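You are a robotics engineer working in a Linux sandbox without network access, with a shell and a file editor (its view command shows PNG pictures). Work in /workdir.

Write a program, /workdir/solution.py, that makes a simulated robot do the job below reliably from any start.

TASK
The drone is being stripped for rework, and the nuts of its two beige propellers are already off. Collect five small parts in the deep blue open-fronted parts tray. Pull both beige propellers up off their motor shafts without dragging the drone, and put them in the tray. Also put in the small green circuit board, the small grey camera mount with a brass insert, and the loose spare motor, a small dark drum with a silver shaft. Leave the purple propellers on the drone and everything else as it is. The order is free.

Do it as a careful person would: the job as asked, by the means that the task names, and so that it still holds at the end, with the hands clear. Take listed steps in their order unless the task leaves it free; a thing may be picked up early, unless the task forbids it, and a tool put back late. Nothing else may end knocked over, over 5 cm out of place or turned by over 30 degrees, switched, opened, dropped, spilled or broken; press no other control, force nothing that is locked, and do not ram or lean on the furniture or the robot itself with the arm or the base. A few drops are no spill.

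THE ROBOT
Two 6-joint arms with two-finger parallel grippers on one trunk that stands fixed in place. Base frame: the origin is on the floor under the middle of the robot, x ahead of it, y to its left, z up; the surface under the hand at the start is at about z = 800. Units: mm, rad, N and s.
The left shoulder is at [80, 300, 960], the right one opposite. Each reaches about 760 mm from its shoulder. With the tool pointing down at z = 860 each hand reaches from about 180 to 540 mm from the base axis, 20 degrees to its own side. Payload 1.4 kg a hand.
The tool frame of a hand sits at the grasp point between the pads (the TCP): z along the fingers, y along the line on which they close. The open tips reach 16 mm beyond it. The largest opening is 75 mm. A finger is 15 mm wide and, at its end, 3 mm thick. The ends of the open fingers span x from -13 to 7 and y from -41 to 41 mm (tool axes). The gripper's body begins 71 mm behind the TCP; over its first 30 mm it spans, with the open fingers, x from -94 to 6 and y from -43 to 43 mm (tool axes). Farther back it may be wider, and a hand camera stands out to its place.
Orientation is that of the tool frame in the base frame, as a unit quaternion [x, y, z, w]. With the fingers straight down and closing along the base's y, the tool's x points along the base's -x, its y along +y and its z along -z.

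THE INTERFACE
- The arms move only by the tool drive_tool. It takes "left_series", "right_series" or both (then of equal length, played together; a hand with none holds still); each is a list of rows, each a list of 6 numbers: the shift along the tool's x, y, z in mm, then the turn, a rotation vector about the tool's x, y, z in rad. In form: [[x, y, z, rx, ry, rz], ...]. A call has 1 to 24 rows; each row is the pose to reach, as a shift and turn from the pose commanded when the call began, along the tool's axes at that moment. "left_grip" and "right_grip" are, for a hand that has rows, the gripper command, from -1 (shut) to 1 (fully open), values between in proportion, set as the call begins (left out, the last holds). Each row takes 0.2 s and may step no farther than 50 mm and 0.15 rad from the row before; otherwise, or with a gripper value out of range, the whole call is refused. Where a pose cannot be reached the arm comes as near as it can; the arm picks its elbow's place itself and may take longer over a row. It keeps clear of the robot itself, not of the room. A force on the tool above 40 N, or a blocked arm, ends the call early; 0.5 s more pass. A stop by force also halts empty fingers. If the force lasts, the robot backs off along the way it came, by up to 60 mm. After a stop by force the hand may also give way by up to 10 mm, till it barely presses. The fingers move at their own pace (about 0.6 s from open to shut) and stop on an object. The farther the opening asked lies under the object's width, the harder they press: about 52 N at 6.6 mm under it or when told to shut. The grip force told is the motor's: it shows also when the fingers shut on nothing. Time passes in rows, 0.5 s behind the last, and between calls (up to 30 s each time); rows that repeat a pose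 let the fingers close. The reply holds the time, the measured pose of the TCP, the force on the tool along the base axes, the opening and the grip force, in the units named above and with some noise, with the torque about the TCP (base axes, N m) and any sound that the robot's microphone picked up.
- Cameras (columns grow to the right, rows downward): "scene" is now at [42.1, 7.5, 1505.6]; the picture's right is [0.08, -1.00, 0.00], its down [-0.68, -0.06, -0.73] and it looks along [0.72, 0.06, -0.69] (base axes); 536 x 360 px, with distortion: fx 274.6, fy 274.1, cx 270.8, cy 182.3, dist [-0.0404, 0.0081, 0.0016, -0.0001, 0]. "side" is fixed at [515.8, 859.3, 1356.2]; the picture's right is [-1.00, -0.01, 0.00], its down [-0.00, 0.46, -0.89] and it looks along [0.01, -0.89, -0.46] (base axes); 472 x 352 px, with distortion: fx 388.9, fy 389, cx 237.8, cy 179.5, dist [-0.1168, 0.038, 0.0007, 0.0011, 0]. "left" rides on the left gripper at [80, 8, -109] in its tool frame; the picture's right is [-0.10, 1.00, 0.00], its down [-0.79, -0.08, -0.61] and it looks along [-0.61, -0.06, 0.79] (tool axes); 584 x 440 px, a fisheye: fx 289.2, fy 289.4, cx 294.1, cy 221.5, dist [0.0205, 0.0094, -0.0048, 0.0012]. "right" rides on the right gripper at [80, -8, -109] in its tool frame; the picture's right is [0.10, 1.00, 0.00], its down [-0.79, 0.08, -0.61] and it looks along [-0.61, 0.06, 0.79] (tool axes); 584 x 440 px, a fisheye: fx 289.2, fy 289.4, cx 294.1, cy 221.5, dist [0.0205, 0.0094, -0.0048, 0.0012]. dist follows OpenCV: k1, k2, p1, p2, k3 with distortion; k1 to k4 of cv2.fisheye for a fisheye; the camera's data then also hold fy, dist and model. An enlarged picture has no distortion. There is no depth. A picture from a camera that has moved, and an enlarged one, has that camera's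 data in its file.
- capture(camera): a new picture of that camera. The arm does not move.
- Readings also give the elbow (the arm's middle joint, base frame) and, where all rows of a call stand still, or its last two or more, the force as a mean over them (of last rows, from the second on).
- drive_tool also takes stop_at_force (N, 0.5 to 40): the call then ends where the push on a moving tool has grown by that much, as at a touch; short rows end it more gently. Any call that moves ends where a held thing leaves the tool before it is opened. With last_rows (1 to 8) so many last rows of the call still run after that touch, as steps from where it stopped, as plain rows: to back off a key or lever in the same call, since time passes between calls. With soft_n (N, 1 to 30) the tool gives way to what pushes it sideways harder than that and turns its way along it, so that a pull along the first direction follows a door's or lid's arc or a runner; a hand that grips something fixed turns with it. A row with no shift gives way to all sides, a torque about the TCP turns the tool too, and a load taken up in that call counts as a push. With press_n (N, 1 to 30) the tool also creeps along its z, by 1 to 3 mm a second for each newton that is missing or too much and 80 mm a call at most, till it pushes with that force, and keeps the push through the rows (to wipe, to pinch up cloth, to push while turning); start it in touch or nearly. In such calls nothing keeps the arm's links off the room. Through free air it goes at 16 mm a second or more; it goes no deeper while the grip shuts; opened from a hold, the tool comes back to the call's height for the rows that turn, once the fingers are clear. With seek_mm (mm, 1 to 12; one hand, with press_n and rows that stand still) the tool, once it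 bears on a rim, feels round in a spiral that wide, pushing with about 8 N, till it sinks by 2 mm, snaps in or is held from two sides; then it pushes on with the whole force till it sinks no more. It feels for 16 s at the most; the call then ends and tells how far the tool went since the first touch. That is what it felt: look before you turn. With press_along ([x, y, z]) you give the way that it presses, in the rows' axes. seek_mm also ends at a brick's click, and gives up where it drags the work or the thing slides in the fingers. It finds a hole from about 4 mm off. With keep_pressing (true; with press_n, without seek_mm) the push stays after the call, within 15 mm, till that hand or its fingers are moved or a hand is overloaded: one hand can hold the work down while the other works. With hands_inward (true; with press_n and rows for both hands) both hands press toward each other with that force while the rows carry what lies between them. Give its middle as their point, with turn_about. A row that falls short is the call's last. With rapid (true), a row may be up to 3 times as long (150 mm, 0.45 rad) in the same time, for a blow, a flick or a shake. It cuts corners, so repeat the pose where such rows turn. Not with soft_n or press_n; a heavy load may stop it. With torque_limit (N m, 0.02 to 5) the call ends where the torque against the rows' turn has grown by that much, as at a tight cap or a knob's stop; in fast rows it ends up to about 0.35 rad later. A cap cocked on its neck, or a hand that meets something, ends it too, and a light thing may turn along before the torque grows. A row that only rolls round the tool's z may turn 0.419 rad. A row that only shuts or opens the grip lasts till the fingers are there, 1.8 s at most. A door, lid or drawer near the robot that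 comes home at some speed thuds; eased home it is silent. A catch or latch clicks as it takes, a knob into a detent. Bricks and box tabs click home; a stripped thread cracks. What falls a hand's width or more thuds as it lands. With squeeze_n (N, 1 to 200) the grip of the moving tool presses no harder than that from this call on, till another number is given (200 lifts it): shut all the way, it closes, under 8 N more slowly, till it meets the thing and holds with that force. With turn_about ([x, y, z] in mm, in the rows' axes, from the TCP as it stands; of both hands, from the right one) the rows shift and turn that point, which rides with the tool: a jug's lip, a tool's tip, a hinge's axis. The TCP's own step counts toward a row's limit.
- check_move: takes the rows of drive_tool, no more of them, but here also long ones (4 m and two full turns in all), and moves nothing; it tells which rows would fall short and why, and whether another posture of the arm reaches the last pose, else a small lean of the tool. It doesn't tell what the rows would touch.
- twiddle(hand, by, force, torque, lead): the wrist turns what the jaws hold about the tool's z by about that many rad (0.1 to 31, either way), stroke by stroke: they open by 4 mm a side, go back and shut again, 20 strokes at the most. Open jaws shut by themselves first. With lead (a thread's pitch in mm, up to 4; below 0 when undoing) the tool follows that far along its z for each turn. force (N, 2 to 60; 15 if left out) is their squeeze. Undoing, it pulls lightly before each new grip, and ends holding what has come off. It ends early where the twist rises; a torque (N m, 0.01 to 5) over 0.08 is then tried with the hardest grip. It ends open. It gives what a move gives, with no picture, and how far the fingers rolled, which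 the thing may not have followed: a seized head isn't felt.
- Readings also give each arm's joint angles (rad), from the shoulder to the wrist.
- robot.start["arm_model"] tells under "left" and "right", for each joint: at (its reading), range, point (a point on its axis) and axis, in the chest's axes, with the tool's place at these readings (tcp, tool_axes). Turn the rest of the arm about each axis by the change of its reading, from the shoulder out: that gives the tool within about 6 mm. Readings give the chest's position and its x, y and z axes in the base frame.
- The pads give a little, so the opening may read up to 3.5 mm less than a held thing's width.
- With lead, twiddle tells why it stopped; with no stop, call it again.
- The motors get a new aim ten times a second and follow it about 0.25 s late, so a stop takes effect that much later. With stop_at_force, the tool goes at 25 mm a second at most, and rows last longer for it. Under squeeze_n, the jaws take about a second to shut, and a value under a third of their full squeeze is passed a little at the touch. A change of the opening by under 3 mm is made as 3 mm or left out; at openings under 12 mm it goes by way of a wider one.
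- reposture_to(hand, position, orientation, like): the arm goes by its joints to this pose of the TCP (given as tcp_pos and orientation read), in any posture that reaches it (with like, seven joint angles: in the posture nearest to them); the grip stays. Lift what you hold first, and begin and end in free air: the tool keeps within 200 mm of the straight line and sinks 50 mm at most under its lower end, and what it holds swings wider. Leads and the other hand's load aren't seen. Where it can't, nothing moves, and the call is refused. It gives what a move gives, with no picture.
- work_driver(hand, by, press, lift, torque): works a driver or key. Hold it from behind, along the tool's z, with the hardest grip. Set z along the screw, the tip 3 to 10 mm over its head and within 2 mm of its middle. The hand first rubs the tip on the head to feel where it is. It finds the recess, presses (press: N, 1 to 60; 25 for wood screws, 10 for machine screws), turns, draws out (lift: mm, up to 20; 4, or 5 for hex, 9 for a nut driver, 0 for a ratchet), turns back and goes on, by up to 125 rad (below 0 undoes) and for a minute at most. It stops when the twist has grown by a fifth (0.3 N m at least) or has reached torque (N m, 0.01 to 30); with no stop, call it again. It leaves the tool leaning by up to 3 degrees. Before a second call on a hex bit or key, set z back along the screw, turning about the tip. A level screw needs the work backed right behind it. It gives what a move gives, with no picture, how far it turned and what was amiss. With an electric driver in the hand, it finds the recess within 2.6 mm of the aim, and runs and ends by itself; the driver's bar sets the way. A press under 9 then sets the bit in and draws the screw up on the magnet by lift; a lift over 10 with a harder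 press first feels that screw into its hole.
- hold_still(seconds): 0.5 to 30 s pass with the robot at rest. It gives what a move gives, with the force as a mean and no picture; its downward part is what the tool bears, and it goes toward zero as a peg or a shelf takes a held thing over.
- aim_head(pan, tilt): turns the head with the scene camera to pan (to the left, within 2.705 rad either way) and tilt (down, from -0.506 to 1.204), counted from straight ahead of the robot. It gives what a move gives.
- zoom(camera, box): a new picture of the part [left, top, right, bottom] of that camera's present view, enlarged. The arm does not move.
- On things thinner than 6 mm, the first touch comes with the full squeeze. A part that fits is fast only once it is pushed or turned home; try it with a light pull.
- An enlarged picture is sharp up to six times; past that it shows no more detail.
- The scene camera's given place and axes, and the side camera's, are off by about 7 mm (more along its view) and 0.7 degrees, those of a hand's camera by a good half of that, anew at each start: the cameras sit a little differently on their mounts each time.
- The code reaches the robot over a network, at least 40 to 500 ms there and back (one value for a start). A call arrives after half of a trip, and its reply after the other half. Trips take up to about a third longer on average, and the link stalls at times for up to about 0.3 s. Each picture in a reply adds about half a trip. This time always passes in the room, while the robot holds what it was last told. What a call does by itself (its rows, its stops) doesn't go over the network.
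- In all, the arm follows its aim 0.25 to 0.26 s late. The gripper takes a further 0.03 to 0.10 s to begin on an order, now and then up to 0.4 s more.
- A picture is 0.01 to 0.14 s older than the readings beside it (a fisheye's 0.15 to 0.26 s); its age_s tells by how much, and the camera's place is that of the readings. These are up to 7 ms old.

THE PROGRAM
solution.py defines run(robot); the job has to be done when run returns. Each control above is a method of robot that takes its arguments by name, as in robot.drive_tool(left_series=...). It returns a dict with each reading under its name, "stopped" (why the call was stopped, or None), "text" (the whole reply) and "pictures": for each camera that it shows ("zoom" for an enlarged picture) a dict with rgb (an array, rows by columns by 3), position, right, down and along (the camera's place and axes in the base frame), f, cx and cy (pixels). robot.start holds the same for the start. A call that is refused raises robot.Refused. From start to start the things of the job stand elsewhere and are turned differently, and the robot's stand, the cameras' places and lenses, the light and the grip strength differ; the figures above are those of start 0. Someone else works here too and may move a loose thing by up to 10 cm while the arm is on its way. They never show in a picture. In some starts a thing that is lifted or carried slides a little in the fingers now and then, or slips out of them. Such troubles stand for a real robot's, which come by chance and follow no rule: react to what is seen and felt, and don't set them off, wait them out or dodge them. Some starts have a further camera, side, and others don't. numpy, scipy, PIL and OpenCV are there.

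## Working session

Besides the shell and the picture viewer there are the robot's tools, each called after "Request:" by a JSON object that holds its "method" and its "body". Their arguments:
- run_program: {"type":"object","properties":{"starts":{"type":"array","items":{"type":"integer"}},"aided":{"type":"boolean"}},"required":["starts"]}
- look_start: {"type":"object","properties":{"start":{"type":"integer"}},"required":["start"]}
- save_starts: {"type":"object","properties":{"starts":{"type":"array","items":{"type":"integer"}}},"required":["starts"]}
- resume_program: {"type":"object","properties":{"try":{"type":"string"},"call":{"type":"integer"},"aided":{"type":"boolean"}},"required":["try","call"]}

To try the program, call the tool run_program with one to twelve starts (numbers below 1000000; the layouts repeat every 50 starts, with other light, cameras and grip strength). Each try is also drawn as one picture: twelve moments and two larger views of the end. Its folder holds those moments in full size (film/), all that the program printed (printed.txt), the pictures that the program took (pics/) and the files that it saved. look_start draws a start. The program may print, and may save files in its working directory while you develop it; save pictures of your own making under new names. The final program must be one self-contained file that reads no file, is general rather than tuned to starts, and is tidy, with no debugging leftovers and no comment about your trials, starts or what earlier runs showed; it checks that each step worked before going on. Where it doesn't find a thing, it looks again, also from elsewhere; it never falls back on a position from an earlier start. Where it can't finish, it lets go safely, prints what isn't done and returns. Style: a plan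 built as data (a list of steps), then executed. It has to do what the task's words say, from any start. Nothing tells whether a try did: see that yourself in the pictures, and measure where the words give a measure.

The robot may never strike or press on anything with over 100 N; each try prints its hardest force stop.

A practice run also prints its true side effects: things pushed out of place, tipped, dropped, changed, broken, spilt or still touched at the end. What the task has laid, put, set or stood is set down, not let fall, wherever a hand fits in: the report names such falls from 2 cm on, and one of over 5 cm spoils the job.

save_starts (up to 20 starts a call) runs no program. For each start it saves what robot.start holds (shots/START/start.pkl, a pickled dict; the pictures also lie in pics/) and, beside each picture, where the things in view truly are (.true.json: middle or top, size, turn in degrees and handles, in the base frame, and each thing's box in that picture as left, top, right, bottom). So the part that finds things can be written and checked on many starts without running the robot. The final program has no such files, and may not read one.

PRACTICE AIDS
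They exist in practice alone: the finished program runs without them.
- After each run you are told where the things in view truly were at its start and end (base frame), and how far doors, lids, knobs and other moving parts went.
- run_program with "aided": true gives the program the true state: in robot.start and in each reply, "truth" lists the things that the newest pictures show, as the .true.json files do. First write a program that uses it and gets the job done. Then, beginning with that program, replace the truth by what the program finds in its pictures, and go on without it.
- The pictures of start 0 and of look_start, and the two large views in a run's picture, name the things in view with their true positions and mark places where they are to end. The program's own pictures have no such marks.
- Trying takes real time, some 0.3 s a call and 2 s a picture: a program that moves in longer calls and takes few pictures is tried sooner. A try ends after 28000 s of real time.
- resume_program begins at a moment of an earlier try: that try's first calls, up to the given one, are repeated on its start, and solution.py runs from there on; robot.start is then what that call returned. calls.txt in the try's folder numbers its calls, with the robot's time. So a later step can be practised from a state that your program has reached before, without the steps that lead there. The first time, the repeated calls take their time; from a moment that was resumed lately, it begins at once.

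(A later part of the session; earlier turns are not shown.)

```bash
cd /workdir && cat src/50_grasp.py src/60_job.py
```

```text
# ---------------------------------------------------------------- choosing grips and places

@dataclass
class Part:
    """A kind of part: its finder and least score, its shape as points, its grips as (point, heading, width),
    how far under the bench the shutting fingers aim, and the hand's leans in degrees, the best first."""
    find: object
    least: float
    period: float
    shape: np.ndarray
    grips: list
    grip_height: float
    spares: tuple = (30, 18)
    squeeze: float = 30.0
    press: float = 2.0
    width_tolerance: float = 7.0
    aim_tolerance: float = 5.0
    to_front: float = 0.1
    leans: tuple = (0, -14, -7, 7, 14, 21, 28, 35, 42)


def slab(length, width, low, high):
    return np.array([(x, y, z) for x in spaced(-length / 2, length / 2, 8) for y in spaced(-width / 2, width / 2, 8)
                     for z in (low, high)])


def drum(radius, low, high):
    return np.vstack([r * RING[::3] + z * UP for r in (radius / 2, radius) for z in (low, high)])


QUARTERS, ALL_ROUND, CENTRE = np.arange(4) * np.pi / 2, rad(np.arange(0, 360, 15)), np.zeros(3)
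BLADES = np.vstack([(slab(56, 12, 1.5, 5.5) + [37, 0, 0]) @ turn(a * UP).T for a in THIRDS])
PARTS = {
    "board": Part(find_boards, 0.0, np.pi / 2, slab(36, 36, 0, 3), [(CENTRE, a, 36.0) for a in QUARTERS], 3.0,
                  press=4.5, to_front=-0.05),
    "mount": Part(find_mounts, 0.7, np.pi, np.vstack([slab(44, 32, 0, 4), drum(6, 4, 15)]),
                  [(CENTRE, a, width) for a, width in zip(QUARTERS, (32.0, 44.0) * 2)], 4.0, press=3.5),
    "motor": Part(find_motors, 0.9, 1e-9, np.vstack([drum(DRUM_RADIUS, 0, DRUM_HEIGHT), drum(2.5, DRUM_HEIGHT, 33)]),
                  [(CENTRE, a, 28.0) for a in ALL_ROUND], DRUM_HEIGHT, squeeze=45.0),
    "propeller": Part(find_propellers, 0.3, 2 * np.pi / 3, np.vstack([drum(6.5, 0, HUB_HEIGHT), BLADES]),
                      [(0.5 * heading(a), a, 13.0) for a in THIRDS], 5.0,
                      spares=(62, 50), squeeze=20.0, press=1.5, width_tolerance=2.6, aim_tolerance=2.5, to_front=0.0, leans=(35, 28, 42)),
}
TOPPLED = Part(None, 0.0, 1e-9, drum(25, 0, 28), [(CENTRE, a, 35.0) for a in ALL_ROUND], 16.0,
               spares=(40, 32), squeeze=40.0, width_tolerance=25.0, aim_tolerance=6.0)
PAD = np.array([(x, 0.0, z) for z in np.arange(16.0, -8, -1) for x in np.arange(z - 21, 7.1)])
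TRAY_WALLS = Room(tray_boxes(Thing("tray", UP * BENCH)), trunk=False)
HOVER, RELEASE, BLADE_OPENING, BLADE_APPROACH = 90.0, 14.0, 20.0, 23.0


@dataclass
class Grip:
    """The hand's pose on a thing, the thing's width there, and the opening to come and go with."""
    pose: Pose
    width: float
    opening: float
    score: float


class Held:
    """A thing in a hand: its pose, shape (load) and own up (level) in the hand's frame."""

    def __init__(self, thing, pose, width, by_blade=False):
        self.thing, self.kind, self.pose, self.width, self.by_blade = thing, thing.kind, pose, width, by_blade
        self.load, self.level = as_balls(pose.carry(thing.part.shape)), pose.R[:, 2]

    def laid(self, pose):
        """How the thing lies, at the bench's level, once the hand has let it go at this pose."""
        rest = pose @ self.pose
        return replace(self.thing, p=np.r_[rest.p[:2], BENCH], yaw=rest.yaw)


def outline_box(thing):
    low, high = thing.part.shape.min(0), thing.part.shape.max(0)
    return box(thing, (low[0], high[0]), (low[1], high[1]), thing.p[2] + high[2])


def column(arm, pose, heights):
    """Read poses straight above a pose, leaned where the reach asks for it; or None."""
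    reads = [reachable(arm, pose.shifted(UP * height)) for height in heights]
    return None if any(read is None for read in reads) else reads


def top_grip(arm, thing, room):
    """The best grip from above with the fingertips on the bench; or None."""
    part, best = thing.part, None
    for (point, angle, width), lean in itertools.product(part.grips, rad(part.leans)):
        R = tool_axes(thing.yaw + angle, lean)
        pad = PAD @ R.T
        tip = pad[:, 2].min()
        middle = pad[pad[:, 2] < tip + part.grip_height].mean(0)
        pose = Pose(thing.pose.carry(point) - [middle[0], middle[1], tip], R)
        slack = arm.slack(arm.as_read(pose))
        reads = column(arm, pose, (0, 30, 60, HOVER)) if slack > 0.1 else None
        if not reads:
            continue
        seen = room.in_sight((arm.as_true(reads[-1]) @ arm.camera).p, thing.p + 20 * RING[::6])
        for spare in part.spares:
            gap = min(room.clearance(arm, read, width + spare) for read in reads)
            score = (min(gap, 16) + spare / 6 - 20 * abs(lean - rad(part.leans[0])) + 20 * min(slack, 0.4) - width / 6
                     + 8 * seen - arm.doubt(pose))
            if gap > 3 and (best is None or score > best.score):
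                best = Grip(pose, width, width + spare, score)
    return best


def on_blade(point, angle, pitch, sweep, flip, sign):
    """The hand's pose on the two faces of a blade with this heading and pitch, coming from its high edge."""
    y, z = flip * UP, np.array([-np.sin(sweep), -sign * np.cos(sweep), 0])
    R = turn(angle * UP) @ turn([sign * pitch, 0, 0]) @ np.array([np.cross(y, z), y, z]).T
    return Pose(point + UP * HUB_HEIGHT / 2 - R @ [-1, 0, 5], R)


def blade_grip(arm, propeller, room, drone):
    """The hand's pose to take a mounted propeller by a blade's faces, and its pose on that blade once it is off; or None.

    Where room is short, the fingers may lie a little askew of the blade.
    """
    def cost(radius, askew, steeper, sweep):
        return 0.4 * (42 - radius) + 25 * abs(askew) + 40 * abs(steeper) + 6 * abs(sweep)

    best, best_score = None, -np.inf
    options = itertools.product((42, 35), rad([0, -10 * arm.sign]), rad([0, -6, 6]), rad(np.arange(-37.5, 46, 7.5)))
    for radius, askew, steeper, sweep in sorted(options, key=lambda option: cost(*option)):
        if best_score > 20 - cost(radius, askew, steeper, sweep):
            break
        for angle, flip in itertools.product(THIRDS, (1, -1)):
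            point = radius * heading(angle)
            pose = propeller.pose @ on_blade(point + 1.5 * UP, angle + askew, BLADE_PITCH + steeper, sweep, flip, arm.sign)
            if arm.slack(pose) < -0.2:
                continue
            back = -BLADE_APPROACH * pose.R[:, 2]
            reads = [arm.as_read(pose.shifted(shift)) for shift in (0, back, 30 * UP, back + 40 * UP)]
            slack = min(map(arm.slack, reads))
            if slack > 0.02 and min(drone.clearance(arm, read, BLADE_OPENING) for read in reads) > 0:
                gap = min(room.clearance(arm, read, BLADE_OPENING) for read in reads)
                score = min(gap, 16) + 20 * min(slack, 0.2) - cost(radius, askew, steeper, sweep) - arm.doubt(pose)
                if gap > -8 and score > best_score:
                    best = pose, on_blade(point, angle, BLADE_PITCH, sweep - arm.sign * askew, flip, arm.sign)
                    best_score = score
    return best


class Heap:
    """The heights of what lies in the tray, over the tray's own x and y."""

    CELL = 2.0

    def __init__(self):
        self.heights = np.full((161, 161), TRAY_FLOOR, np.float32)

    def _cells(self, points):
        cells = np.clip(np.round(points[..., :2] / self.CELL).astype(int) + 80, 0, 160)
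        return cells[..., 0], cells[..., 1]

    def under(self, points):
        return self.heights[self._cells(points)]

    def add(self, thing):
        points = thing.pose.carry(thing.part.shape) - BENCH * UP
        points[:, 2] += np.median(self.under(points))
        tops = np.zeros_like(self.heights)
        np.maximum.at(tops, self._cells(points), points[:, 2])
        self.heights = np.maximum(self.heights, cv2.dilate(tops, disc(3)))


def tray_place(arm, held, tray, heap, room):
    """Where in the tray to let a part go, as the hand's pose in the tray's frame; or None.

    The tall parts go to the front end, which leaves the rest of the floor to the flat ones.
    """
    load, opening = held.load[:, :3], held.width + RELEASE
    all_spots = level_grid((-96, 97), (-48, 49), 0, 8.0).reshape(-1, 1, 3)
    ends, rest = hand_shape(round(opening), arm.sign)
    balls, options = np.vstack([held.load, ends, rest]), []
    for half, yaw, lean, side in itertools.product((0, np.pi), rad([-14, 0, 14]), rad(np.arange(-24, 37, 12)), rad([-14, 0, 14])):
        R = tool_axes(half + yaw, lean, side)
        tilt = np.arccos(min((R @ held.level)[2], 1))
        if tilt > rad(32) or arm.slack(tray.pose @ Pose(20 * UP, R)) < -0.3:
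            continue
        rough = carried(Pose(np.array([0, 0, BENCH + 40]), R), balls[::9])
        spots = all_spots[TRAY_WALLS.gaps((rough + np.pad(all_spots, ((0, 0), (0, 0), (0, 1)))).reshape(-1, 4)).reshape(-1, len(rough)).min(1) > 2]
        points = balls[:, :3] @ R.T + spots
        low = points[:, :len(load) + len(ends)]
        lift = (heap.under(low) - low[..., 2]).max(1)
        points[..., 2] += lift[:, None]
        middle = points[:, :len(load)].mean(1)
        fall = middle[:, 2] - TRAY_FLOOR - np.mean(load @ held.level - (load @ held.level).min())
        flat = np.c_[points.reshape(-1, 3) + UP * BENCH, np.tile(balls[:, 3], len(spots))]
        gap = TRAY_WALLS.gaps(flat).reshape(-1, len(balls)).min(1)
        score = np.minimum(gap, 13) - 0.5 * fall - 4 * abs(side) - 12 * tilt ** 2 + held.thing.part.to_front * middle[:, 0]
        options += [(score[i], gap[i], Pose(spots[i, 0] + UP * lift[i], R)) for i in np.flatnonzero(gap > 7)]
    for _, gap, place in sorted(options, key=lambda option: -option[0]):
        pose = tray.pose @ place
        reads = column(arm, pose, np.arange(0, TRAY_HEIGHT + 30, 12)) if arm.slack(arm.as_read(pose)) > 0.05 else None
        if reads and all(room.clearance(arm, read, opening, held.load) > min(gap, 13) - 3 for read in reads):
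            return place
    return None


def tray_entries(arm, held, tray, heap, place, room):
    """From each side of the tray, the lowest way in over its wall and down to just above a place, as read poses.

    The arm cuts corners, so it pauses before it goes down with a load that nearly fills the tray.
    """
    balls = np.vstack([held.load, *hand_shape(round(held.width), arm.sign)])
    pause = TRAY_WALLS.gaps(carried(place.shifted(BENCH * UP), held.load)).min() < 24
    for out in map(heading, QUARTERS):
        length = abs(out[:2]) @ [TRAY_LENGTH / 2, TRAY_WIDTH / 2] + 50 - out @ place.carry(held.pose.p)
        line = [place.shifted(out * distance) for distance in spaced(0, length, 12)[::-1]]
        swept = np.vstack([carried(pose, balls) for pose in line])
        least = (heap.under(swept) - swept[:, 2]).max() + 15
        for height in np.arange(max(least, 60), TRAY_HEIGHT + 40, 8):
            if TRAY_WALLS.gaps(swept + [0, 0, BENCH + height - 9, 0]).min() > 9:
                reads = [reachable(arm, (tray.pose @ pose).shifted(height * UP)) for pose in line]
                if all(read and room.clearance(arm, read, held.width, held.load) > 9 for read in reads):
                    down = column(arm, tray.pose @ place, spaced(30, height, 42)[-1 if pause else -2::-1])
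                    yield reads[:1] + thinned(reads[0], reads[1:], 45.0) + (down or [])
                    break


def press_pose(arm, seat, room, drone):
    """Shut fingertips on a bare motor's top, just before its shaft, coming as steeply as the reach allows; or None."""
    best, best_score = None, -np.inf
    for pitch, swing, roll in itertools.product(rad(np.arange(45, 19, -5)), rad([0, -15, 15]), (np.pi / 2, -np.pi / 2)):
        toward = np.arctan2(*(seat - arm.root)[1::-1]) + swing
        R = tool_axes(toward, np.pi / 2 - pitch) @ turn(roll * UP)
        pose = Pose(seat - 8 * heading(toward) + 1.5 * UP - R @ [1, 0, 16], R)
        reads = [arm.as_read(pose.shifted(UP * height)) for height in (-15, 30, 0)]
        if min(map(arm.slack, reads)) > 0.03 and drone.clearance(arm, reads[1], 0) > 8:
            gap = min(room.clearance(arm, read, 0) for read in reads[1:])
            score = min(gap, 28) + 30 * pitch - 12 * abs(swing)
            if gap > 0 and score > best_score:
                best, best_score = pose, score
    return best


def bench_places(arm, held, spots, room):
    """For each spot that has one, the hand's best pose to set a load down there, about as level as it was."""
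    middle, ends = held.load[:, :3].mean(0), hand_shape(round(held.width), arm.sign)[0]
    level = Rotation.align_vectors([UP], [held.level])[0].as_matrix()
    steeper = np.cross(level[:, 2], -UP)
    steeper = steeper / max(np.linalg.norm(steeper), 0.1)
    for spot in spots:
        best = None
        for yaw, tilt in itertools.product(ALL_ROUND, rad([0, 8, 13, 18])):
            R = turn(yaw * UP) @ turn(steeper * tilt) @ level
            lowest = (np.vstack([held.load, ends])[:, :3] @ R[2]).min()
            pose = Pose(np.r_[(spot - R @ middle)[:2], BENCH - lowest], R)
            reads = [arm.as_read(pose.shifted(shift)) for shift in (0, 60 * UP, -30 * R[:, 2])]
            slack = min(map(arm.slack, reads))
            if slack > 0.05:
                gap = min(room.clearance(arm, read, held.width + 14, held.load) for read in reads)
                score = min(gap, 16) - 30 * tilt + 10 * min(slack, 0.4)
                if gap > 9 and (best is None or score > best[0]):
                    best = score, pose
        if best:
            yield best[1]


# ---------------------------------------------------------------- what is known, and getting about

PARKED = {"left": [0.7, -0.4, 1.55, 0.5, 0.5, 0.0], "right": [0.0, -0.4, 1.55, 0.5, -0.25, 0.0]}
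HEAD_AIMS = ((0.12, 0.95), (0.0, 0.88), (0.25, 1.0))
WANTED = {"mount": 1, "motor": 1, "board": 1, "propeller": 2}
SMALL_PARTS = ("mount", "motor", "board")
EMPTY = 0.2


class Job:
    def __init__(self, robot):
        self.robot = robot
        self.left, self.right = self.arms = Arm(robot, "left"), Arm(robot, "right")
        self.left.partner, self.right.partner = self.right, self.left
        self.first_views = [arm.own_view(robot.start["pictures"][arm.side]) for arm in self.arms]
        self.head = self.map = self.bare = self.tray = self.drone = self.blue = None
        self.mappings, self.tray_doubts = 0, 0
        self.mounted, self.loose, self.unseen, self.held, self.last_places = {}, [], [], {}, {}
        self.heap, self.placed = Heap(), collections.Counter()

    def room(self, arm, without=None, drone=True):
        boxes = [outline_box(thing) for thing in self.loose + list(self.mounted.values()) if thing is not without]
        boxes += (tray_boxes(self.tray) if self.tray else []) + (drone_boxes(self.drone) if self.drone and drone else [])
        return Room(boxes, whole_arm(arm.partner, arm.partner.read_pose(), arm.partner.opening()))

    def stowed(self, kind):
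        """How many parts of a kind were put in the tray and have not been seen outside it since."""
        outside = self.loose + list(self.mounted.values()) + list(self.held.values())
        return min(self.placed[kind], WANTED[kind] - sum(thing.kind == kind for thing in outside))

    def on_bench(self, kind):
        return max((thing for thing in self.loose if thing.kind == kind), key=lambda thing: thing.score, default=None)

    def seat(self, side):
        """Where the propeller on that side rests on its motor."""
        return self.drone.pose.carry([0, getattr(self, side).sign * MOTOR_SPACING / 2, 0])

    def in_tray(self, points, margin=0.0):
        """Whether any of the points is over the tray."""
        return (abs(self.tray.pose.local(points)[..., :2]) < np.array([TRAY_LENGTH, TRAY_WIDTH]) / 2 + margin).all(-1).any()

    def check_held(self, arm):
        held = self.held.get(arm.side)
        if held and arm.opening() < EMPTY:
            del self.held[arm.side]
            self.last_places[held.kind] = arm.pose().p
            raise Trouble(f"the {held.kind} slipped from the fingers")

    # -- moving

    def way(self, arm, goal, opening=None):
        """Read poses through free air to a read pose; a load that is low down is first lifted straight up."""
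        held, pose = self.held.get(arm.side), arm.pose()
        heights = [height for height in (8, 25, 55) if held and pose.p[2] + height < BENCH + 90]
        lift = column(arm, pose, heights) or []
        way = goal and free_way(arm, ([arm.commanded] + lift)[-1], goal, self.room(arm),
                                max(arm.opening(), opening or 0), held and held.load)
        if not way:
            raise Trouble(f"no free way for the {arm.side} arm")
        return [row for a, b in zip([arm.commanded] + lift, lift) for row in a.line_to(b)] + way

    def travel(self, arm, goal, opening=None):
        way = self.way(arm, goal, opening)
        arm.drive(way + way[-1:] * 2, opening)
        self.check_held(arm)

    def rise(self, arm):
        """Straight up, to above the tray's rim."""
        pose = arm.pose()
        heights = np.arange(15, BENCH + TRAY_HEIGHT + 70 - pose.p[2], 15)
        reads = [read for read in (reachable(arm, pose.shifted(UP * height), rad(45)) for height in heights) if read]
        if reads:
            arm.drive(thinned(arm.commanded, reads))

    def fold(self, arm):
        goal = arm.links(PARKED[arm.side])[0]
        if np.linalg.norm(arm.commanded.p - goal.p) > 15:
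            self.travel(arm, goal)

    def park(self, arm):
        """Fold an arm out of the way; where the other one bars it, that one goes first."""
        try:
            self.fold(arm)
        except Trouble:
            self.fold(arm.partner)
            self.fold(arm)

    # -- looking

    def look(self, arm):
        """A hand camera's picture, which also tells where the hand truly is."""
        held = self.held.get(arm.side)
        view = arm.look(held and held.load)
        fix = self.map.locate(view, 28 if arm.located else 45)
        if fix:
            p0 = arm.pose()  # dev
            arm.correct(fix)
            dbg("fix", arm.side, p0.twist_to(arm.pose()) * [1, 1, 1, 57, 57, 57], len(fix.rays))  # dev
        else:  # dev
            dbg("nofix", arm.side)  # dev
        return view.placed(arm.pose() @ arm.camera)

    def parts_in(self, view, area, kind):
        """Parts of a kind that lie on the bench before the drone."""
        part = PARTS[kind]
        found = [replace(thing, p=self.resting(view, thing.p)) for thing in part.find(view, area)
                 if thing.score > part.least and self.in_the_open(thing.p)]
        mounts = [thing for thing in self.loose if thing.kind == "mount" and kind == "motor"]
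        return [thing for thing in found if all(np.linalg.norm(thing.p - mount.p) > 28 for mount in mounts)]

    def in_the_open(self, point):
        return not self.in_tray(point) and BENCH_EDGE - 20 < self.drone.pose.local(point)[0] < -40

    def resting(self, view, point):
        """Where something that seems to lie at this point of the bench does lie, which may be on the felt."""
        return view.pose.hits(view.pose.local(point), FELT) if self.drone.pose.local(point)[0] > FELT_EDGE else point

    def look_for(self, arm, thing):
        """The thing as a hand's camera sees it now. Missing it is trouble, unless the head has since seen it there again."""
        view = self.look(arm)
        if thing.toppled:
            return thing
        seen = min(self.parts_in(view, around(thing.p, 160), thing.kind), key=lambda t: np.linalg.norm(t.p - thing.p), default=None)
        dbg("seen", thing.kind, seen and (seen.p - thing.p, round(np.degrees(wrap(seen.yaw - thing.yaw, thing.part.period))), round(float(seen.score), 2)))  # dev
        if seen:
            return replace(seen, yaw=thing.yaw + wrap(seen.yaw - thing.yaw, thing.part.period))
        if any(np.linalg.norm(place - thing.p) < 12 for place in self.unseen):
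            return thing
        if not self.room(arm, thing).in_sight(view.pose.p, thing.p + 20 * RING[::6]):
            return thing
        self.unseen.append(thing.p)
        raise Trouble(f"the {thing.kind} is not where it was")

    def shows_in_tray(self, arm, thing):
        """Whether a hand's camera sees something other than the tray's blue where the thing should lie."""
        view = self.look(arm)
        other, seen = view.sample(cv2.dilate(1 - tray_colour(view.rgb), disc(3)), thing.pose.carry(thing.part.shape)[None])
        dbg("shows", seen.mean().round(2), other[seen].mean().round(2), view.sample(cv2.dilate(1 - tray_colour(view.rgb), disc(3)), self.tray.pose.carry(level_grid((-90, 100), (-60, 61), 4, 6)))[0].mean().round(2))  # dev
        return not seen.any() or other[seen].mean() > 0.25

    def survey(self):
        """With both arms out of the way, find the tray, the drone's propellers and the loose parts."""
        for arm in self.arms:
            self.park(arm)
        self.take_stock(self.head.survey())

    def take_stock(self, view):
        tray = find_tray(view)
        if not tray:
            raise Trouble("the tray is not to be seen")
        self.tray, self.blue = tray, cv2.dilate(tray_colour(self.head.wide.rgb), disc(3)) > 0
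        if self.left.popped or self.right.popped:
            self.mounted = {side: thing for side in ("left", "right")
                            for thing in find_propellers(view, around(self.seat(side), 70), MOUNTED_LEVEL)
                            if np.linalg.norm(thing.p - self.seat(side)) < 14}
        else:
            self.mounted = dict(zip(("left", "right"), front_propellers(view)))
            self.drone = drone_at(self.mounted["left"].p, self.mounted["right"].p)
        self.loose = []
        for kind in WANTED:
            self.loose += self.parts_in(view, WORK_AREA, kind)
        self.bare = self.bare or BareBench(view, filter(None, map(self.on_bench, SMALL_PARTS)), tray)
        changed = self.bare.changes(view)
        self.loose = [thing for thing in self.loose if changed[footprint(view, [thing])].mean() > 0.25]
        self.loose += self.toppled_parts(view)
        dbg("survey", self.tray.p, np.degrees(self.tray.yaw).round(), round(self.tray.score, 2), *[(t.kind, t.p, round(np.degrees(t.yaw)), round(float(t.score), 2)) for t in self.loose + list(self.mounted.values())])  # dev

    def toppled_parts(self, view):
        """Small parts that a hand has lost and that no finder knows, from what is new on the bench near by."""
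        lumps = [self.resting(view, lump) for lump in self.bare.lumps(view, self.loose, self.tray) if self.in_the_open(lump)]
        for kind, place in self.last_places.items():
            lumps.sort(key=lambda lump: -np.linalg.norm(lump - place))
            if kind in SMALL_PARTS and not self.on_bench(kind) and lumps and np.linalg.norm(lumps[-1] - place) < 450:
                yield Thing(kind, lumps.pop(), toppled=True)

    def tray_moved(self):
        """Whether the head camera sees the tray's blue beside where the last survey had it."""
        view = self.head.capture()
        near = cv2.dilate(tray_outline(view, self.tray), disc(30)) > 0
        beside = (tray_colour(view.rgb) > 0) & near & ~self.blue
        dbg("blue beside", cv2.morphologyEx(beside.astype(np.uint8), cv2.MORPH_OPEN, disc(1)).sum())  # dev
        return cv2.morphologyEx(beside.astype(np.uint8), cv2.MORPH_OPEN, disc(1)).sum() > 70


def front_propellers(view):
    """The left and the right one of two beige propellers that stand a motor spacing apart."""
    found = find_propellers(view, ((480, 880), (-420, 320)), MOUNTED_LEVEL)
    pairs = [(a, b) for a, b in itertools.permutations(found, 2) if abs(a.p[1] - b.p[1] - MOTOR_SPACING) < 20
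             and abs(np.linalg.norm(a.p - b.p) - MOTOR_SPACING) < 14]
    if not pairs:
        raise Trouble("the drone's beige propellers are not to be seen")
    return min(pairs, key=lambda pair: pair[0].p[0] + pair[1].p[0])


def drone_at(left, right):
    x, y, _ = left - right
    return Thing("drone", (left + right) / 2, np.arctan2(y, x) - np.pi / 2)


def get_bearings(job):
    """Raise the arms, seat the cameras, map the bench and find the things."""
    for arm in job.arms:
        job.rise(arm)
        job.park(arm)
        arm.calibrate_camera()
        dbg("camera", arm.camera.p)  # dev
    job.head = Head(job.robot, *HEAD_AIMS[job.mappings % len(HEAD_AIMS)])
    job.mappings += 1
    view = job.head.survey()
    rough = BenchMap(view)
    fixes = [fix for fix in (rough.locate(first, 40) for first in job.first_views) if fix]
    hubs = np.array([propeller.p + UP * HUB_HEIGHT / 2 for propeller in front_propellers(view)])
    job.head.mend(true_seat(view.pose, fixes, hubs, MOTOR_SPACING))
    view = view.placed(view.pose.nudged(job.head.twist))
    dbg("seat", len(fixes), job.head.twist * [1, 1, 1, 57, 57, 57])  # dev
    job.take_stock(view)
    job.map = BenchMap(view)


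def recover(job):
    """Get both hands clear, keeping what they hold, and take a fresh look."""
    for arm in job.arms:
        with contextlib.suppress(Trouble):
            job.check_held(arm)
        job.rise(arm)
    if job.map:
        job.survey()


def search(job, kind):
    """Look along the bench with the hands' cameras, which see behind what hides a part from the head."""
    for y in (150, 330, 510, -50, -250):
        arm = job.left if y > 0 else job.right
        job.park(arm.partner)
        spot = np.array([job.drone.p[0] - 280, y, BENCH + TRAY_HEIGHT + 50])
        with contextlib.suppress(Trouble):
            job.travel(arm, reachable(arm, Pose(spot, tool_axes(np.arctan2(*(spot - arm.root)[1::-1])))), FULL_OPENING)
            found = job.parts_in(job.look(arm), around(spot + [80, 0, 0], 240), kind)
            if found:
                job.loose += found
                return
```

```bash
cd /workdir && cat src/70_skills.py src/80_plan.py
```

```text
# ---------------------------------------------------------------- handling parts

def stays(thing, seen):
    """Take in a new sighting; tells whether it is close to the one before."""
    close = np.linalg.norm(seen.p - thing.p) < 10 and abs(seen.yaw - thing.yaw) < rad(10)
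    thing.p, thing.yaw = seen.p, seen.yaw
    return close


def approach(job, arm, thing):
    """Bring the open hand close over a loose thing, following it if it is moved; gives the grip."""
    for _ in range(4):
        grip = top_grip(arm, thing, job.room(arm, thing))
        if not grip:
            raise Trouble(f"the {arm.side} hand has no way to the {thing.kind}")
        hold = thing.pose.inverse() @ grip.pose
        dbg("grip", thing.kind, arm.side, "lean", round(np.degrees(np.arccos(-grip.pose.R[2, 2]))), grip.width, grip.opening, round(grip.score))  # dev
        job.travel(arm, reachable(arm, grip.pose.shifted(HOVER * UP)), grip.opening)
        if stays(thing, job.look_for(arm, thing)):
            pose = thing.pose @ hold
            arm.glide(column(arm, pose, [65, 42]))
            if stays(thing, job.look_for(arm, thing)):
                return replace(grip, pose=thing.pose @ hold)
            arm.glide(column(arm, pose, [HOVER]))
    raise Trouble(f"the {thing.kind} does not stay put")


def grasp(job, arm, thing, grip):
    """Lower the open hand round a loose thing and shut it."""
    part, pose = thing.part, grip.pose
    job.last_places[thing.kind] = thing.p
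    for _ in range(3):
        arm.glide(column(arm, pose, [26, 14]), 8.0)
        arm.lean_on(pose, 7)
        dbg("lean", pose.local(arm.pose().p))  # dev
        arm.relax(part.press)
        miss = pose.local(arm.pose().p)
        dbg("down", miss, T(arm, thing.kind))  # dev
        if np.hypot(miss[0], miss[1] / 2) < part.aim_tolerance:
            break
    else:
        arm.mishaps.append(pose)
        raise Trouble(f"the fingers do not come down round the {thing.kind}")
    width = arm.grip(0, part.squeeze, 8)
    dbg("shut", width, pose.local(arm.pose().p), T(arm, thing.kind))  # dev
    if abs(width - grip.width) > part.width_tolerance:
        arm.grip(grip.opening)
        arm.mishaps.append(pose)
        raise Trouble(f"the fingers missed the {thing.kind}")
    job.loose = [other for other in job.loose if other is not thing]
    job.held[arm.side] = Held(thing, pose.inverse() @ thing.pose, width)
    del job.last_places[thing.kind]


def tray_spot(job, held):
    place = tray_place(job.left, held, job.tray, job.heap, job.room(job.left))
    if not place:
        raise Trouble("no room for the hand in the tray")
    return place


def lowest_way_in(job, place):
    """The way to a place that keeps the load lowest, above all over the other parts: its rows up to the tray, and within."""
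    arm, held, ways = job.left, job.held["left"], []

    def hazard(read):
        load = arm.as_true(read).carry(held.pose.p)
        return max(load[2] - BENCH - 40, 0) * (1 if job.in_tray(load, 20) else 0.1)

    for gate, *inside in tray_entries(arm, held, job.tray, job.heap, place, job.room(arm)):
        with contextlib.suppress(Trouble):
            ways.append((job.way(arm, gate), inside))
    if not ways:
        raise Trouble("no way into the tray")
    dbg("ways", [(len(a), len(b), round(b[0].p[2] - BENCH), round(sum(map(hazard, a + b)))) for a, b in ways])  # dev
    return min(ways, key=lambda way: sum(map(hazard, way[0] + way[1])))


def put_in_tray(job, place):
    """Carry what the left hand holds up to the tray, see that the tray is still there, and set it down inside."""
    arm, held, pose = job.left, job.held["left"], job.tray.pose @ place
    outside, inside = lowest_way_in(job, place)
    dbg("tray", place.p, "tilt", np.degrees(np.arccos(min(1, (place.R @ held.level)[2]))).round(), "rows", len(outside), len(inside), "t", arm.reply["clock"])  # dev
    arm.glide(outside, 38.0)
    job.check_held(arm)
    if job.tray_moved() and job.tray_doubts < 2:
        job.tray_doubts += 1
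        raise Trouble("the tray does not seem to be where it was")
    job.tray_doubts = 0
    arm.glide(inside, 45.0)
    dbg("in", pose.twist_to(arm.pose()) * [1, 1, 1, 57, 57, 57], arm.opening(), "t", arm.reply["clock"], T(arm, held.kind))  # dev
    arm.glide(column(arm, pose, [18, 10]))
    arm.lean_on(pose, 3)
    dbg("placed", pose.twist_to(arm.pose()) * [1, 1, 1, 57, 57, 57], arm.opening(), T(arm, held.kind))  # dev
    job.check_held(arm)
    arm.grip(held.width + RELEASE)
    del job.held["left"]
    job.heap.add(held.laid(place))
    job.placed[held.kind] += 1
    arm.glide(column(arm, pose, [25, 50, 85, 120, TRAY_HEIGHT + 30]))
    dbg("out", T(arm, held.kind))  # dev
    if not job.shows_in_tray(arm, held.laid(pose)):
        raise Trouble(f"the {held.kind} does not show where it was set down")


def clear_spots(job, arm, radius):
    """Bare places on the bench, for a part of this radius, that the left hand reaches; the best first."""
    spots = level_grid(*WORK_AREA, BENCH, 10.0).reshape(-1, 3)
    reach, own_reach = (np.linalg.norm((spots - one.root)[:, :2], axis=1) for one in (job.left, arm))
    ahead = job.drone.pose.local(spots)[:, 0]
    things = Room([outline_box(thing) for thing in job.loose] + [box(job.tray, (-118, 118), (-75, 75), BENCH + TRAY_HEIGHT)])
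    spare = things.gaps(as_balls(spots)) - radius
    fit = (spare > 15) & (ahead > BENCH_EDGE + 15 + radius) & (ahead < -100 - radius) & (reach > 280) & (reach < 580) & (own_reach < 680)
    score = np.minimum(spare, 75) - np.maximum(reach - 480, 0) - 0.3 * abs(ahead + 230)
    return [spot.p for spot in distinct([Thing("spot", spots[i], score=score[i]) for i in np.flatnonzero(fit)], 28)[:40]]


def set_down(job, arm):
    """Lay what a hand holds on a clear part of the bench, so that the left hand can take it from above."""
    held = job.held[arm.side]
    job.park(arm.partner)
    spots = clear_spots(job, arm, np.linalg.norm(held.thing.part.shape[:, :2], axis=1).max())
    still_things = Room(job.room(arm).boxes)
    poses = bench_places(arm, held, spots, job.room(arm))
    pose = next((pose for pose in poses if top_grip(job.left, held.laid(pose), still_things)), None)
    if not pose:
        raise Trouble(f"no room on the bench for the {held.kind}")
    dbg("set down at", pose.p, "pitch", np.degrees(np.arcsin(-pose.R[2, 2])).round(), "tilt", np.degrees(np.arccos(min(1, (pose.R @ held.level)[2]))).round())  # dev
    job.travel(arm, arm.as_read(pose.shifted(60 * UP)))
    job.look(arm)
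    arm.glide(column(arm, pose, [35]))
    arm.glide(column(arm, pose, [18, 8]))
    arm.lean_on(pose, 0)
    dbg("laid", pose.twist_to(arm.pose()) * [1, 1, 1, 57, 57, 57], arm.opening(), T(arm, held.kind))  # dev
    arm.grip(held.width + 12)
    del job.held[arm.side]
    job.last_places[held.kind] = pose.p
    back = pose.shifted(-32 * pose.R[:, 2])
    arm.glide([arm.as_read(back)], 6.0, touching=True)
    dbg("back", T(arm, held.kind))  # dev
    arm.glide(column(arm, back, [50]))


def collect(job, kind):
    """Get one more part of this kind into the tray, which only the left hand reaches."""
    left = job.left
    for side, held in list(job.held.items()):
        if side == "right" or held.by_blade or held.kind != kind:
            set_down(job, getattr(job, side))
            job.survey()
    if "left" in job.held:
        return put_in_tray(job, tray_spot(job, job.held["left"]))
    if kind == "propeller" and job.stowed(kind) + len(job.mounted) >= WANTED[kind]:
        raise Trouble("no propeller is off the drone")
    if not job.on_bench(kind):
        search(job, kind)
    thing = job.on_bench(kind)
    if not thing and kind in job.last_places and job.in_tray(job.last_places[kind], 60):
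        print(f"The {kind} was lost over the tray and is not on the bench, so it is taken to have fallen in.")
        del job.last_places[kind]
        job.placed[kind] += 1
    elif not thing:
        raise Trouble(f"the {kind} is not to be seen")
    elif top_grip(left, thing, job.room(left, thing)):
        job.park(job.right)
        grip = approach(job, left, thing)
        place = tray_spot(job, Held(thing, grip.pose.inverse() @ thing.pose, grip.width))
        grasp(job, left, thing, grip)
        put_in_tray(job, place)
    else:
        job.park(left)
        grasp(job, job.right, thing, approach(job, job.right, thing))


# ---------------------------------------------------------------- pulling a propeller

def drone_poses(job):
    """Each hand's pose on its propeller's blade or its bare motor, and its hold on the blade. The left one chooses first."""
    poses, holds, drone = {}, {}, Room(drone_boxes(job.drone))
    for arm in job.arms:
        propeller = job.mounted.get(arm.side)
        room = job.room(arm, propeller, drone=False)
        if poses:
            room.balls = np.vstack([whole_arm(job.left, read, BLADE_OPENING) for read in column(job.left, poses[job.left], [0, 60]) or []]
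                                   + [room.balls])
        if propeller:
            poses[arm], holds[arm] = blade_grip(arm, propeller, room, drone) or (None, None)
        else:
            poses[arm] = press_pose(arm, np.r_[job.seat(arm.side)[:2], BELL_LEVEL], room, drone)
        if not poses[arm]:
            raise Trouble(f"the {arm.side} hand has no way to the drone")
    return poses, holds


@contextlib.contextmanager
def blade_taken(job, arm, pose):
    """Grip the mounted propeller on this arm's side by a blade; afterwards let go, unless it has come off."""
    propeller = job.mounted[arm.side]  # dev
    dbg("blade", arm.side, pose.p - propeller.p, "pitch", np.degrees(np.arcsin(-pose.R[2, 2])).round(), "x", pose.R[:, 0], "gap", round(job.room(arm, propeller, False).clearance(arm, arm.as_read(pose), 20)))  # dev
    back = pose.shifted(-BLADE_APPROACH * pose.R[:, 2])
    job.travel(arm, reachable(arm, back.shifted(80 * UP)), BLADE_OPENING)
    job.look(arm)
    arm.glide(column(arm, back, [45, 20]))
    job.look(arm)
    if arm.settle(back) > 4.5:
        arm.mishaps.append(pose)
        raise Trouble(f"something keeps the {arm.side} hand from the blade")
    try:
        arm.glide([arm.as_read(pose)], 4.0, touching=True)
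        dbg("at", pose.twist_to(arm.pose()) * [1, 1, 1, 57, 57, 57], T(arm, "propeller"), T(arm, "drone"))  # dev
        width = arm.grip(0, 60, 7) if np.linalg.norm(arm.pose().p - pose.p) < 7 else 0
        dbg("shut", width, pose.twist_to(arm.pose()) * [1, 1, 1, 57, 57, 57], T(arm, "propeller"), T(arm, "drone"))  # dev
        if not EMPTY < width < 5:
            arm.mishaps.append(pose)
            raise Trouble(f"the {arm.side} fingers missed the blade")
        yield
    finally:
        if arm.side not in job.held:
            arm.glide([arm.read_pose().shifted(min(0, pose.p[2] - arm.pose().p[2]) * UP)], 4.0, touching=True)
            dbg("eased", pose.twist_to(arm.pose()) * [1, 1, 1, 57, 57, 57], T(arm, "propeller"), T(arm, "drone"))  # dev
            arm.grip(BLADE_OPENING)
            clear = back.shifted(-6 * pose.R[:, 2])
            arm.glide([arm.as_read(back), arm.as_read(clear.shifted(6 * UP))], 5.0, touching=True)
            arm.glide(column(arm, clear, [35, 80]))
            dbg("released", T(arm, "propeller"), T(arm, "drone"))  # dev


@contextlib.contextmanager
def blade_held(job, arm, pose):
    """Hold the drone down by a blade of the propeller on this arm's side."""
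    with blade_taken(job, arm, pose):
        arm.push_by(-16 * UP)
        yield


@contextlib.contextmanager
def motor_pressed(job, arm, pose):
    """Hold the drone down with shut fingertips on the bare motor on this arm's side."""
    job.travel(arm, reachable(arm, pose.shifted(80 * UP)), 0)
    job.look(arm)
    arm.glide(column(arm, pose, [55, 35]))
    job.look(arm)
    arm.glide(column(arm, pose, [22]))
    try:
        arm.lean_on(pose, 3)
        height = arm.pose().p[2] - pose.p[2]
        arm.lean_on(pose, 13 - height)
        dbg("pressed", round(height, 1), pose.twist_to(arm.pose()) * [1, 1, 1, 57, 57, 57], pose.R[:, 0], pose.R[:, 2])  # dev
        if arm.pose().p[2] - pose.p[2] < -10:
            raise Trouble(f"the {arm.side} fingers missed the bare motor")
        yield
    finally:
        arm.glide([arm.read_pose().shifted(8 * UP)], 4.0, touching=True)
        arm.glide(column(arm, pose, [35, 80]))
        dbg("released", T(arm, "drone"))  # dev


def tug(arm, aims):
    """Move the aim of a hand that grips a blade to the first of these read poses that is within reach."""
    reads = (reachable(arm, arm.as_true(aim), rad(2), -0.04) for aim in aims)
    arm.drive(arm.commanded.line_to(next(filter(None, reads), arm.commanded), 2.5, 0.05))
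    if arm.opening() < EMPTY:
        raise Trouble("the blade slipped from the fingers")


def work_off(job, arm):
    """Pull the gripped propeller till it pops or tilts freely, then draw it straight up its shaft.

    The hand rolls outward as it pulls, which keeps that side of the drone down.
    """
    start, aim = arm.pose(), arm.commanded
    for count in range(1, 17):
        if arm.popped or arm.pose().p[2] > start.p[2] + 12:
            break
        roll = -arm.sign * rad(1.5) * min(count, 10) * heading(job.drone.yaw)
        tug(arm, [aim.nudged(np.r_[0, 0, 4 * count, share * roll]) for share in np.linspace(1, 0, 11)])
        asked, turned = aim.twist_to(arm.commanded)[3:], start.twist_to(arm.pose())[3:]
        arm.popped |= bool(np.linalg.norm(asked) > rad(5) and turned @ asked > 0.8 * asked @ asked)
        dbg("lift", round(turned @ asked / (asked @ asked + 1e-9), 2), start.twist_to(arm.pose()) * [1, 1, 1, 57, 57, 57], arm.opening(), T(arm, "propeller"), T(arm, "drone"))  # dev
    tug(arm, [Pose(arm.commanded.p, aim.R), aim])
    dbg("level", start.twist_to(arm.pose()) * [1, 1, 1, 57, 57, 57], arm.opening(), T(arm, "propeller"), T(arm, "drone"))  # dev
    for _ in range(12 if arm.popped else 0):
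        back = 0.3 * arm.pose().twist_to(start)
        tug(arm, [arm.commanded.nudged(np.r_[back[:2], 5, share * back[3:]]) for share in (1, 0)])
        dbg("draw", start.twist_to(arm.pose()) * [1, 1, 1, 57, 57, 57], arm.opening(), T(arm, "propeller"), T(arm, "drone"))  # dev
        if arm.pose().p[2] > start.p[2] + 28:
            return
    raise Trouble(f"the {arm.side} propeller does not come off")


def pull(job, side):
    """Pull a propeller up off its shaft while the other hand holds the drone down."""
    arm, other = getattr(job, side), getattr(job, side).partner
    for busy in list(job.held):
        set_down(job, getattr(job, busy))
    job.survey()
    if side not in job.mounted:
        raise Trouble(f"the {side} propeller is not to be seen")
    poses, holds = drone_poses(job)
    pose = poses[arm]
    with (blade_held if other.side in job.mounted else motor_pressed)(job, other, poses[other]):
        dbg("holding", other.reply[other.side + "_force"], T(other, "drone"))  # dev
        with blade_taken(job, arm, pose):
            work_off(job, arm)
            job.held[side] = Held(job.mounted.pop(side), holds[arm].inverse(), arm.opening(), by_blade=True)
            arm.glide(column(arm, pose, [60]))
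            if other.side in job.mounted:
                job.travel(arm, reachable(arm, pose.shifted([-10, 45 * arm.sign, 70])))
    job.check_held(arm)


# ---------------------------------------------------------------- the plan

PATIENCE = 1500.0


@dataclass
class Step:
    name: str
    act: object
    done: object
    vital: bool = False


def make_plan(job):
    def stow(name, kind, count=1):
        return Step(f"put {name} in the tray", lambda: collect(job, kind), lambda: job.stowed(kind) >= count)

    def take_off(side):
        return Step(f"pull the {side} beige propeller off", lambda: pull(job, side),
                    lambda: getattr(job, side).popped and side not in job.mounted)

    return [
        Step("find the tray and the drone", lambda: get_bearings(job), lambda: job.map is not None, vital=True),
        stow("the spare motor", "motor"),
        stow("the camera mount", "mount"),
        stow("the circuit board", "board"),
        take_off("right"),
        stow("the first propeller", "propeller", 1),
        take_off("left"),
        stow("the second propeller", "propeller", 2),
    ]


def carry_out(job, step, tries=5):
    """Act till the step is done; after any trouble get clear and look again."""
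    for _ in range(tries):
        if step.done() or job.left.reply["clock"] > PATIENCE:
            break
        dbg("STEP", step.name, job.left.reply["clock"])  # dev
        checkpoint(job)  # dev
        try:
            step.act()
        except Trouble as trouble:
            print(f"{step.name}: {trouble}")
            dbg("TROUBLE", trouble)  # dev
            with contextlib.suppress(Trouble):
                recover(job)
    return step.done()


def finish(job):
    """Lay down whatever is still held, and get both hands clear."""
    for arm in job.arms:
        with contextlib.suppress(Trouble):
            if arm.side in job.held:
                set_down(job, arm)
        with contextlib.suppress(Trouble):
            job.rise(arm)
            job.park(arm)


def run(robot):
    job = Job(robot)
    job = resumed(job)  # dev
    plan = make_plan(job)
    for _ in range(3):
        for step in plan:
            if not carry_out(job, step) and step.vital:
                break
        with contextlib.suppress(Trouble):
            recover(job)
        if all(step.done() for step in plan):
            break
    finish(job)
    undone = [step.name for step in plan if not step.done()]
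    print("Not done: " + "; ".join(undone) if undone else "All five parts are in the tray.")
```

```bash
cd /workdir && ls runs | tail -15 && cat dev/t68.py dev/t66.py dev/show.sh && d=$(ls -d runs/033*73*) && echo $d && sed -n 1,60p $d/out.txt | cut -c1-220
```

```text
032_start113
032_start115
032_start120
033_start102
033_start103
033_start115
033_start116
033_start120
033_start127
033_start128
033_start59
033_start61
033_start71
033_start73
033_start74
exec(open('/workdir/dev/lib.py').read())
run,lo,hi=sys.argv[1],int(sys.argv[2]),int(sys.argv[3]);side=sys.argv[4] if len(sys.argv)>4 else 'left'
st,log=load('runs/'+run)
R=type('R',(),{'start':st});arm=Arm(R,side)
cmd=arm.read_pose()
for n,(nm,kw,o) in enumerate(log[:hi],1):
    if side+'_series' in kw:
        r=np.array(kw[side+'_series'][-1]);cmd=cmd@Pose(r[:3],turn(r[3:]))
        arm.reply=o
        if o.get('stopped') or 'out of reach' in o['text']: cmd=arm.read_pose()
        if n>=lo:
            q=np.array(o[side+'_joint angles'])
            print(n,len(kw[side+'_series']),'cmd',cmd.p,'read',arm.read_pose().p,'F',o[side+'_force'],'M',o[side+'_torque'],'\n    qc',np.round(arm.joints(cmd)*1e3),'q',np.round(arm.joints(arm.read_pose())*1e3),np.round(q*1e3))
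            print('   ',[l for l in o['text'].split('\n') if not l.startswith(('clock','left_','right_','chest','head pan'))])
import sys
__name__='x'
exec(open('/workdir/dev/t32.py').read())
def put(a,P):
    r=a.reply;r[a.side+'_tcp_pos']=P.p;r[a.side+'_orientation']=Rotation.from_matrix(P.R).as_quat();a.commanded=P
tot=[]
for i in map(int,sys.argv[1:]) if len(sys.argv)>1 else range(29):
    job,L=mkjob(i);out=[f"{i:2d} {np.degrees(job.tray.yaw)%360:3.0f}"];a=job.left
    job.loose=[replace(L[k],p=np.r_[L[k].p[:2],800]) for k in('motor','mount','board') if k in L]
    tt=0
    for n,t in enumerate(list(job.loose)+[None,None]):
        job.held={}
        if t is None:
            t=Thing('propeller',clear_spots(job,job.right,65)[0],0);g=top_grip(a,t,job.room(a))
        else:
            g=top_grip(a,t,job.room(a,t));job.loose=[o for o in job.loose if o is not t]
            if not g: t=replace(t,p=clear_spots(job,job.right,25)[0]);g=top_grip(a,t,job.room(a))
        if not g: out.append('nogrip');continue
        held=Held(t,g.pose.inverse()@t.pose,g.width)
        pl=tray_place(a,held,job.tray,job.heap,job.room(a))
        if not pl: out.append('NONE');continue
        put(a,g.pose);a.reply['left_gripper_width']=g.width;job.held['left']=held;t0=time.process_time()
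        try: o,ins=lowest_way_in(job,pl)
        except Trouble as e: out.append('NOWAY');continue
        tt=max(tt,time.process_time()-t0)
        Z=[r.carry(held.pose.p) for r in o+ins];ex=[z[2]-800 for z in Z if job.in_tray(z) and z[2]>850]
        tot.append((n,len(ex),max(ex+[0]),max(z[2] for z in Z)-800))
        job.heap.add(held.laid(pl))
        out.append(f"{t.kind[:3]} {len(o)}+{len(ins)} ex{len(ex)} h{max(ex+[0]):.0f}/{max(z[2] for z in Z)-800:.0f}")
    print(' | '.join(out),f'{tt:.1f}s',flush=True)
tot=np.array(tot);print([tot[tot[:,0]==n].mean(0) for n in range(5)])
#!/bin/bash
cd /workdir; R=${1:-$(ls -d runs/* | tail -1)}; sed 's/\.0\b//g;s/np.float[0-9]*//g;s/array//g;s/  */ /g;s/\[ /[/g;s/\. / /g;s/\.\]/]/g' $R/out.txt | cut -c1-${W:-190}
runs/033_start73
[0] STEP find the tray and the drone 0.0
[3] camera [  73.2    8.2 -101. ]
[6] camera [  79.1  -10.  -109.9]
[18] seat 2 [ 0.   0.   1.6 -0.5 -0.1  0. ]
[18] survey [505.4 255.  800. ] 280.0 0.97 ('mount', array([ 523. , -112.9,  800. ]), 81, 1.84) ('motor', array([483.,  56., 800.]), 0, 1.77) ('board', array([536.2,  68.4, 800. ]), 4, 0.59) ('propeller', array([696.1, -
[18] STEP put the spare motor in the tray 11.0
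[18] grip motor left lean 7 28.0 58.0 27
[20] fix left [-12.5 -17.8   0.1  -3.3  -4.9   1. ] 328
[20] seen motor (array([0.5, 0.5, 0. ]), 0, 1.6)
[21] glide left 5 False [-1.  -0.5 -4.1] [ 1.3 -5.7 -5.6  5.2 -1.1  1.9] [0. 0. 0. 0. 0. 0.]
[22] fix left [-2.2 -0.1  1.2 -0.  -0.  -0.1] 273
[22] seen motor (array([-0.5,  1. ,  0. ]), 0, 1.56)
[23] glide left 4 False [ 2.2 -1.5  8.6] [-0.3 11.7 12.7 -8.  -2.6  0.6] [ 0.4 -1.7 -1.7  1.6 -0.3  0.6]
[24] glide left 8 True [-9.8  5.3  7.2] [   1.4   97.3 -169.    52.7    5.    -1.9] [ 0.3  1.8  2.1 -0.8 -1.1  0.7]
[24] lean [10.8  2.7 -1. ]
[25] down [ 4.3  0.6 -3. ] T[492, 66, 802, -148, 0]
[26] shut 0.0 [10.8  1.6 -1.8] T[524, 55, 802, -85, 0]
[27] TROUBLE the fingers missed the motor
[38] survey [504.9 255.  800. ] 280.0 0.97 ('mount', array([ 523. , -113.2,  800. ]), 81, 1.81) ('motor', array([514.5,  45. , 800. ]), 0, 1.74) ('board', array([553.6,  73.4, 800. ]), 35, 0.63) ('propeller', array([696.
[38] STEP put the spare motor in the tray 59.9
[38] grip motor left lean 28 28.0 58.0 20
[40] fix left [ 0.4  1.3 -0.9  0.2  0.1 -0.1] 383
[40] seen motor (array([ 0. , -0.5,  0. ]), 0, 1.76)
[41] glide left 5 False [ 1.6 -0.4 11.3] [-2.9 27.7 -9.2  5.7 -7.3 -7. ] [ 0.3  1.8  2.1 -0.8 -1.1  0.7]
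[42] fix left [0.8 1.2 0.9 0.  0.2 0.1] 228
[42] seen motor (array([-1. ,  0.5,  0. ]), 0, 1.53)
[43] glide left 6 False [-0.5  1.5 -5.3] [-2.2 -9.4 -2.4  3.4 -0.2  1.4] [-0.5 10.1 -0.6  0.9 -3.3 -1.4]
[44] glide left 4 True [-0.9  1.2  6.3] [ -1.7   5.3  16.4 -29.1  -1.7   1.8] [-1.2  7.3 -1.4  1.9 -3.3 -0.9]
[44] lean [0.9 1.5 0.5]
[45] down [-0.4  2.6  0.1] T[524, 55, 802, -85, 0]
[46] shut 26.6 [-0.3  1.1  0.5] T[524, 57, 802, -87, 1]
[46] ways [(19, 5, 103, 284), (19, 9, 155, 1517), (22, 10, 165, 2130), (19, 7, 160, 1307)]
[46] tray [72.   0.  22.5] tilt 8.0 rows 19 5 t 94.7
[47] glide left 20 False [-0.8  1.3 -4.6] [  1.4 -15.5  14.5 -12.1  11.7   7.8] [-1.2  7.3 -1.4  1.9 -3.3 -0.9]
[48] blue beside 0
[49] glide left 5 False [ -8.9   3.  -12.6] [ -1.2  -5.3 -38.7  11.7   9.7   4.9] [-0.8  2.6  3.  -1.8  0.2  1.4]
[49] in [-8.6  3.1 16.7  0.7  1.9  0.4] 26.6 t 102.6 T[505, 186, 819, 179, 8]
[50] glide left 2 False [-3.1  1.7 -5.4] [ -0.3   1.1 -22.1  14.2   7.6   1.8] [-0.8  2.6  3.  -1.8  0.2  1.4]
[51] glide left 3 True [-1.6  0.2 -0.6] [ 2.2  1.5 -3.5 -2.2  6.6  2.2] [-0.9  3.  -3.6  2.5  2.4  1.9]
[51] placed [-1.5  0.1 -3.7  0.4  0.3  0. ] 26.6 T[524, 183, 807, 179, 9]
[53] glide left 14 False [-0.5  0.2 -0.6] [-0.2 -6.1  9.  -9.2  0.1 -0.8] [-0.9  3.  -3.6  2.5  2.4  1.9]
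[53] out T[524, 185, 806, 179, 0]
[54] fix left [-0.9 -3.1  0.4 -0.2 -0.7 -0.1] 58
[54] shows 0.7 0.98 0.02
[54] STEP put the camera mount in the tray 110.5
[55] grip mount right lean 14 32.0 62.0 26
[57] fix right [ -6.4 -13.1  -3.3  -0.4   1.3   1.2] 175
[57] seen mount (array([-2.4,  2.1,  0. ]), -1, 1.82)
[58] glide right 5 False [-1.5 -1.3 -3.4] [  0.6  -1.1 -10.8   2.9  -1.1   4.7] [0. 0. 0. 0. 0. 0.]
[59] fix right [ 0.6 -1.3 -1.   0.   0.1  0.2] 172
[59] seen mount (array([0.2, 0.1, 0. ]), 1, 1.74)
[60] glide right 4 False [-0.  -0.7 -2.1] [ 1.5 -2.4 -3.8  4.5  0.  -3. ] [ 0.2 -0.3 -3.2  0.9 -0.3  1.4]
[61] glide right 5 True [ 0.9 -0.1  5.1] [  0.9   5.6   9.5 -10.6  -0.4  -2.6] [ 0.6 -1.1 -4.4  2.2 -0.3  0.5]
[61] lean [ 0.4 -0.9  1.9]
[62] down [ 0.1 -0.8  1.3] T[528, -104, 807, -99, 0]
[63] shut 30.9 [-0.4 -1.5  1.4] T[530, -104, 807, -98, 0]
[63] STEP put the camera mount in the tray 132.1
[63] set down at [438.9   8.9 817.2] pitch 76.0 tilt 0.0
[65] fix right [ 1.  -1.2 -0.5 -0.5 -0.   0.2] 184
[66] glide right 2 False [-1.8 -0.1 -1.3] [-0.6 -0.5 -3.6 -1.7  4.2 -0.2] [ 0.6 -1.1 -4.4  2.2 -0.3  0.5]
```

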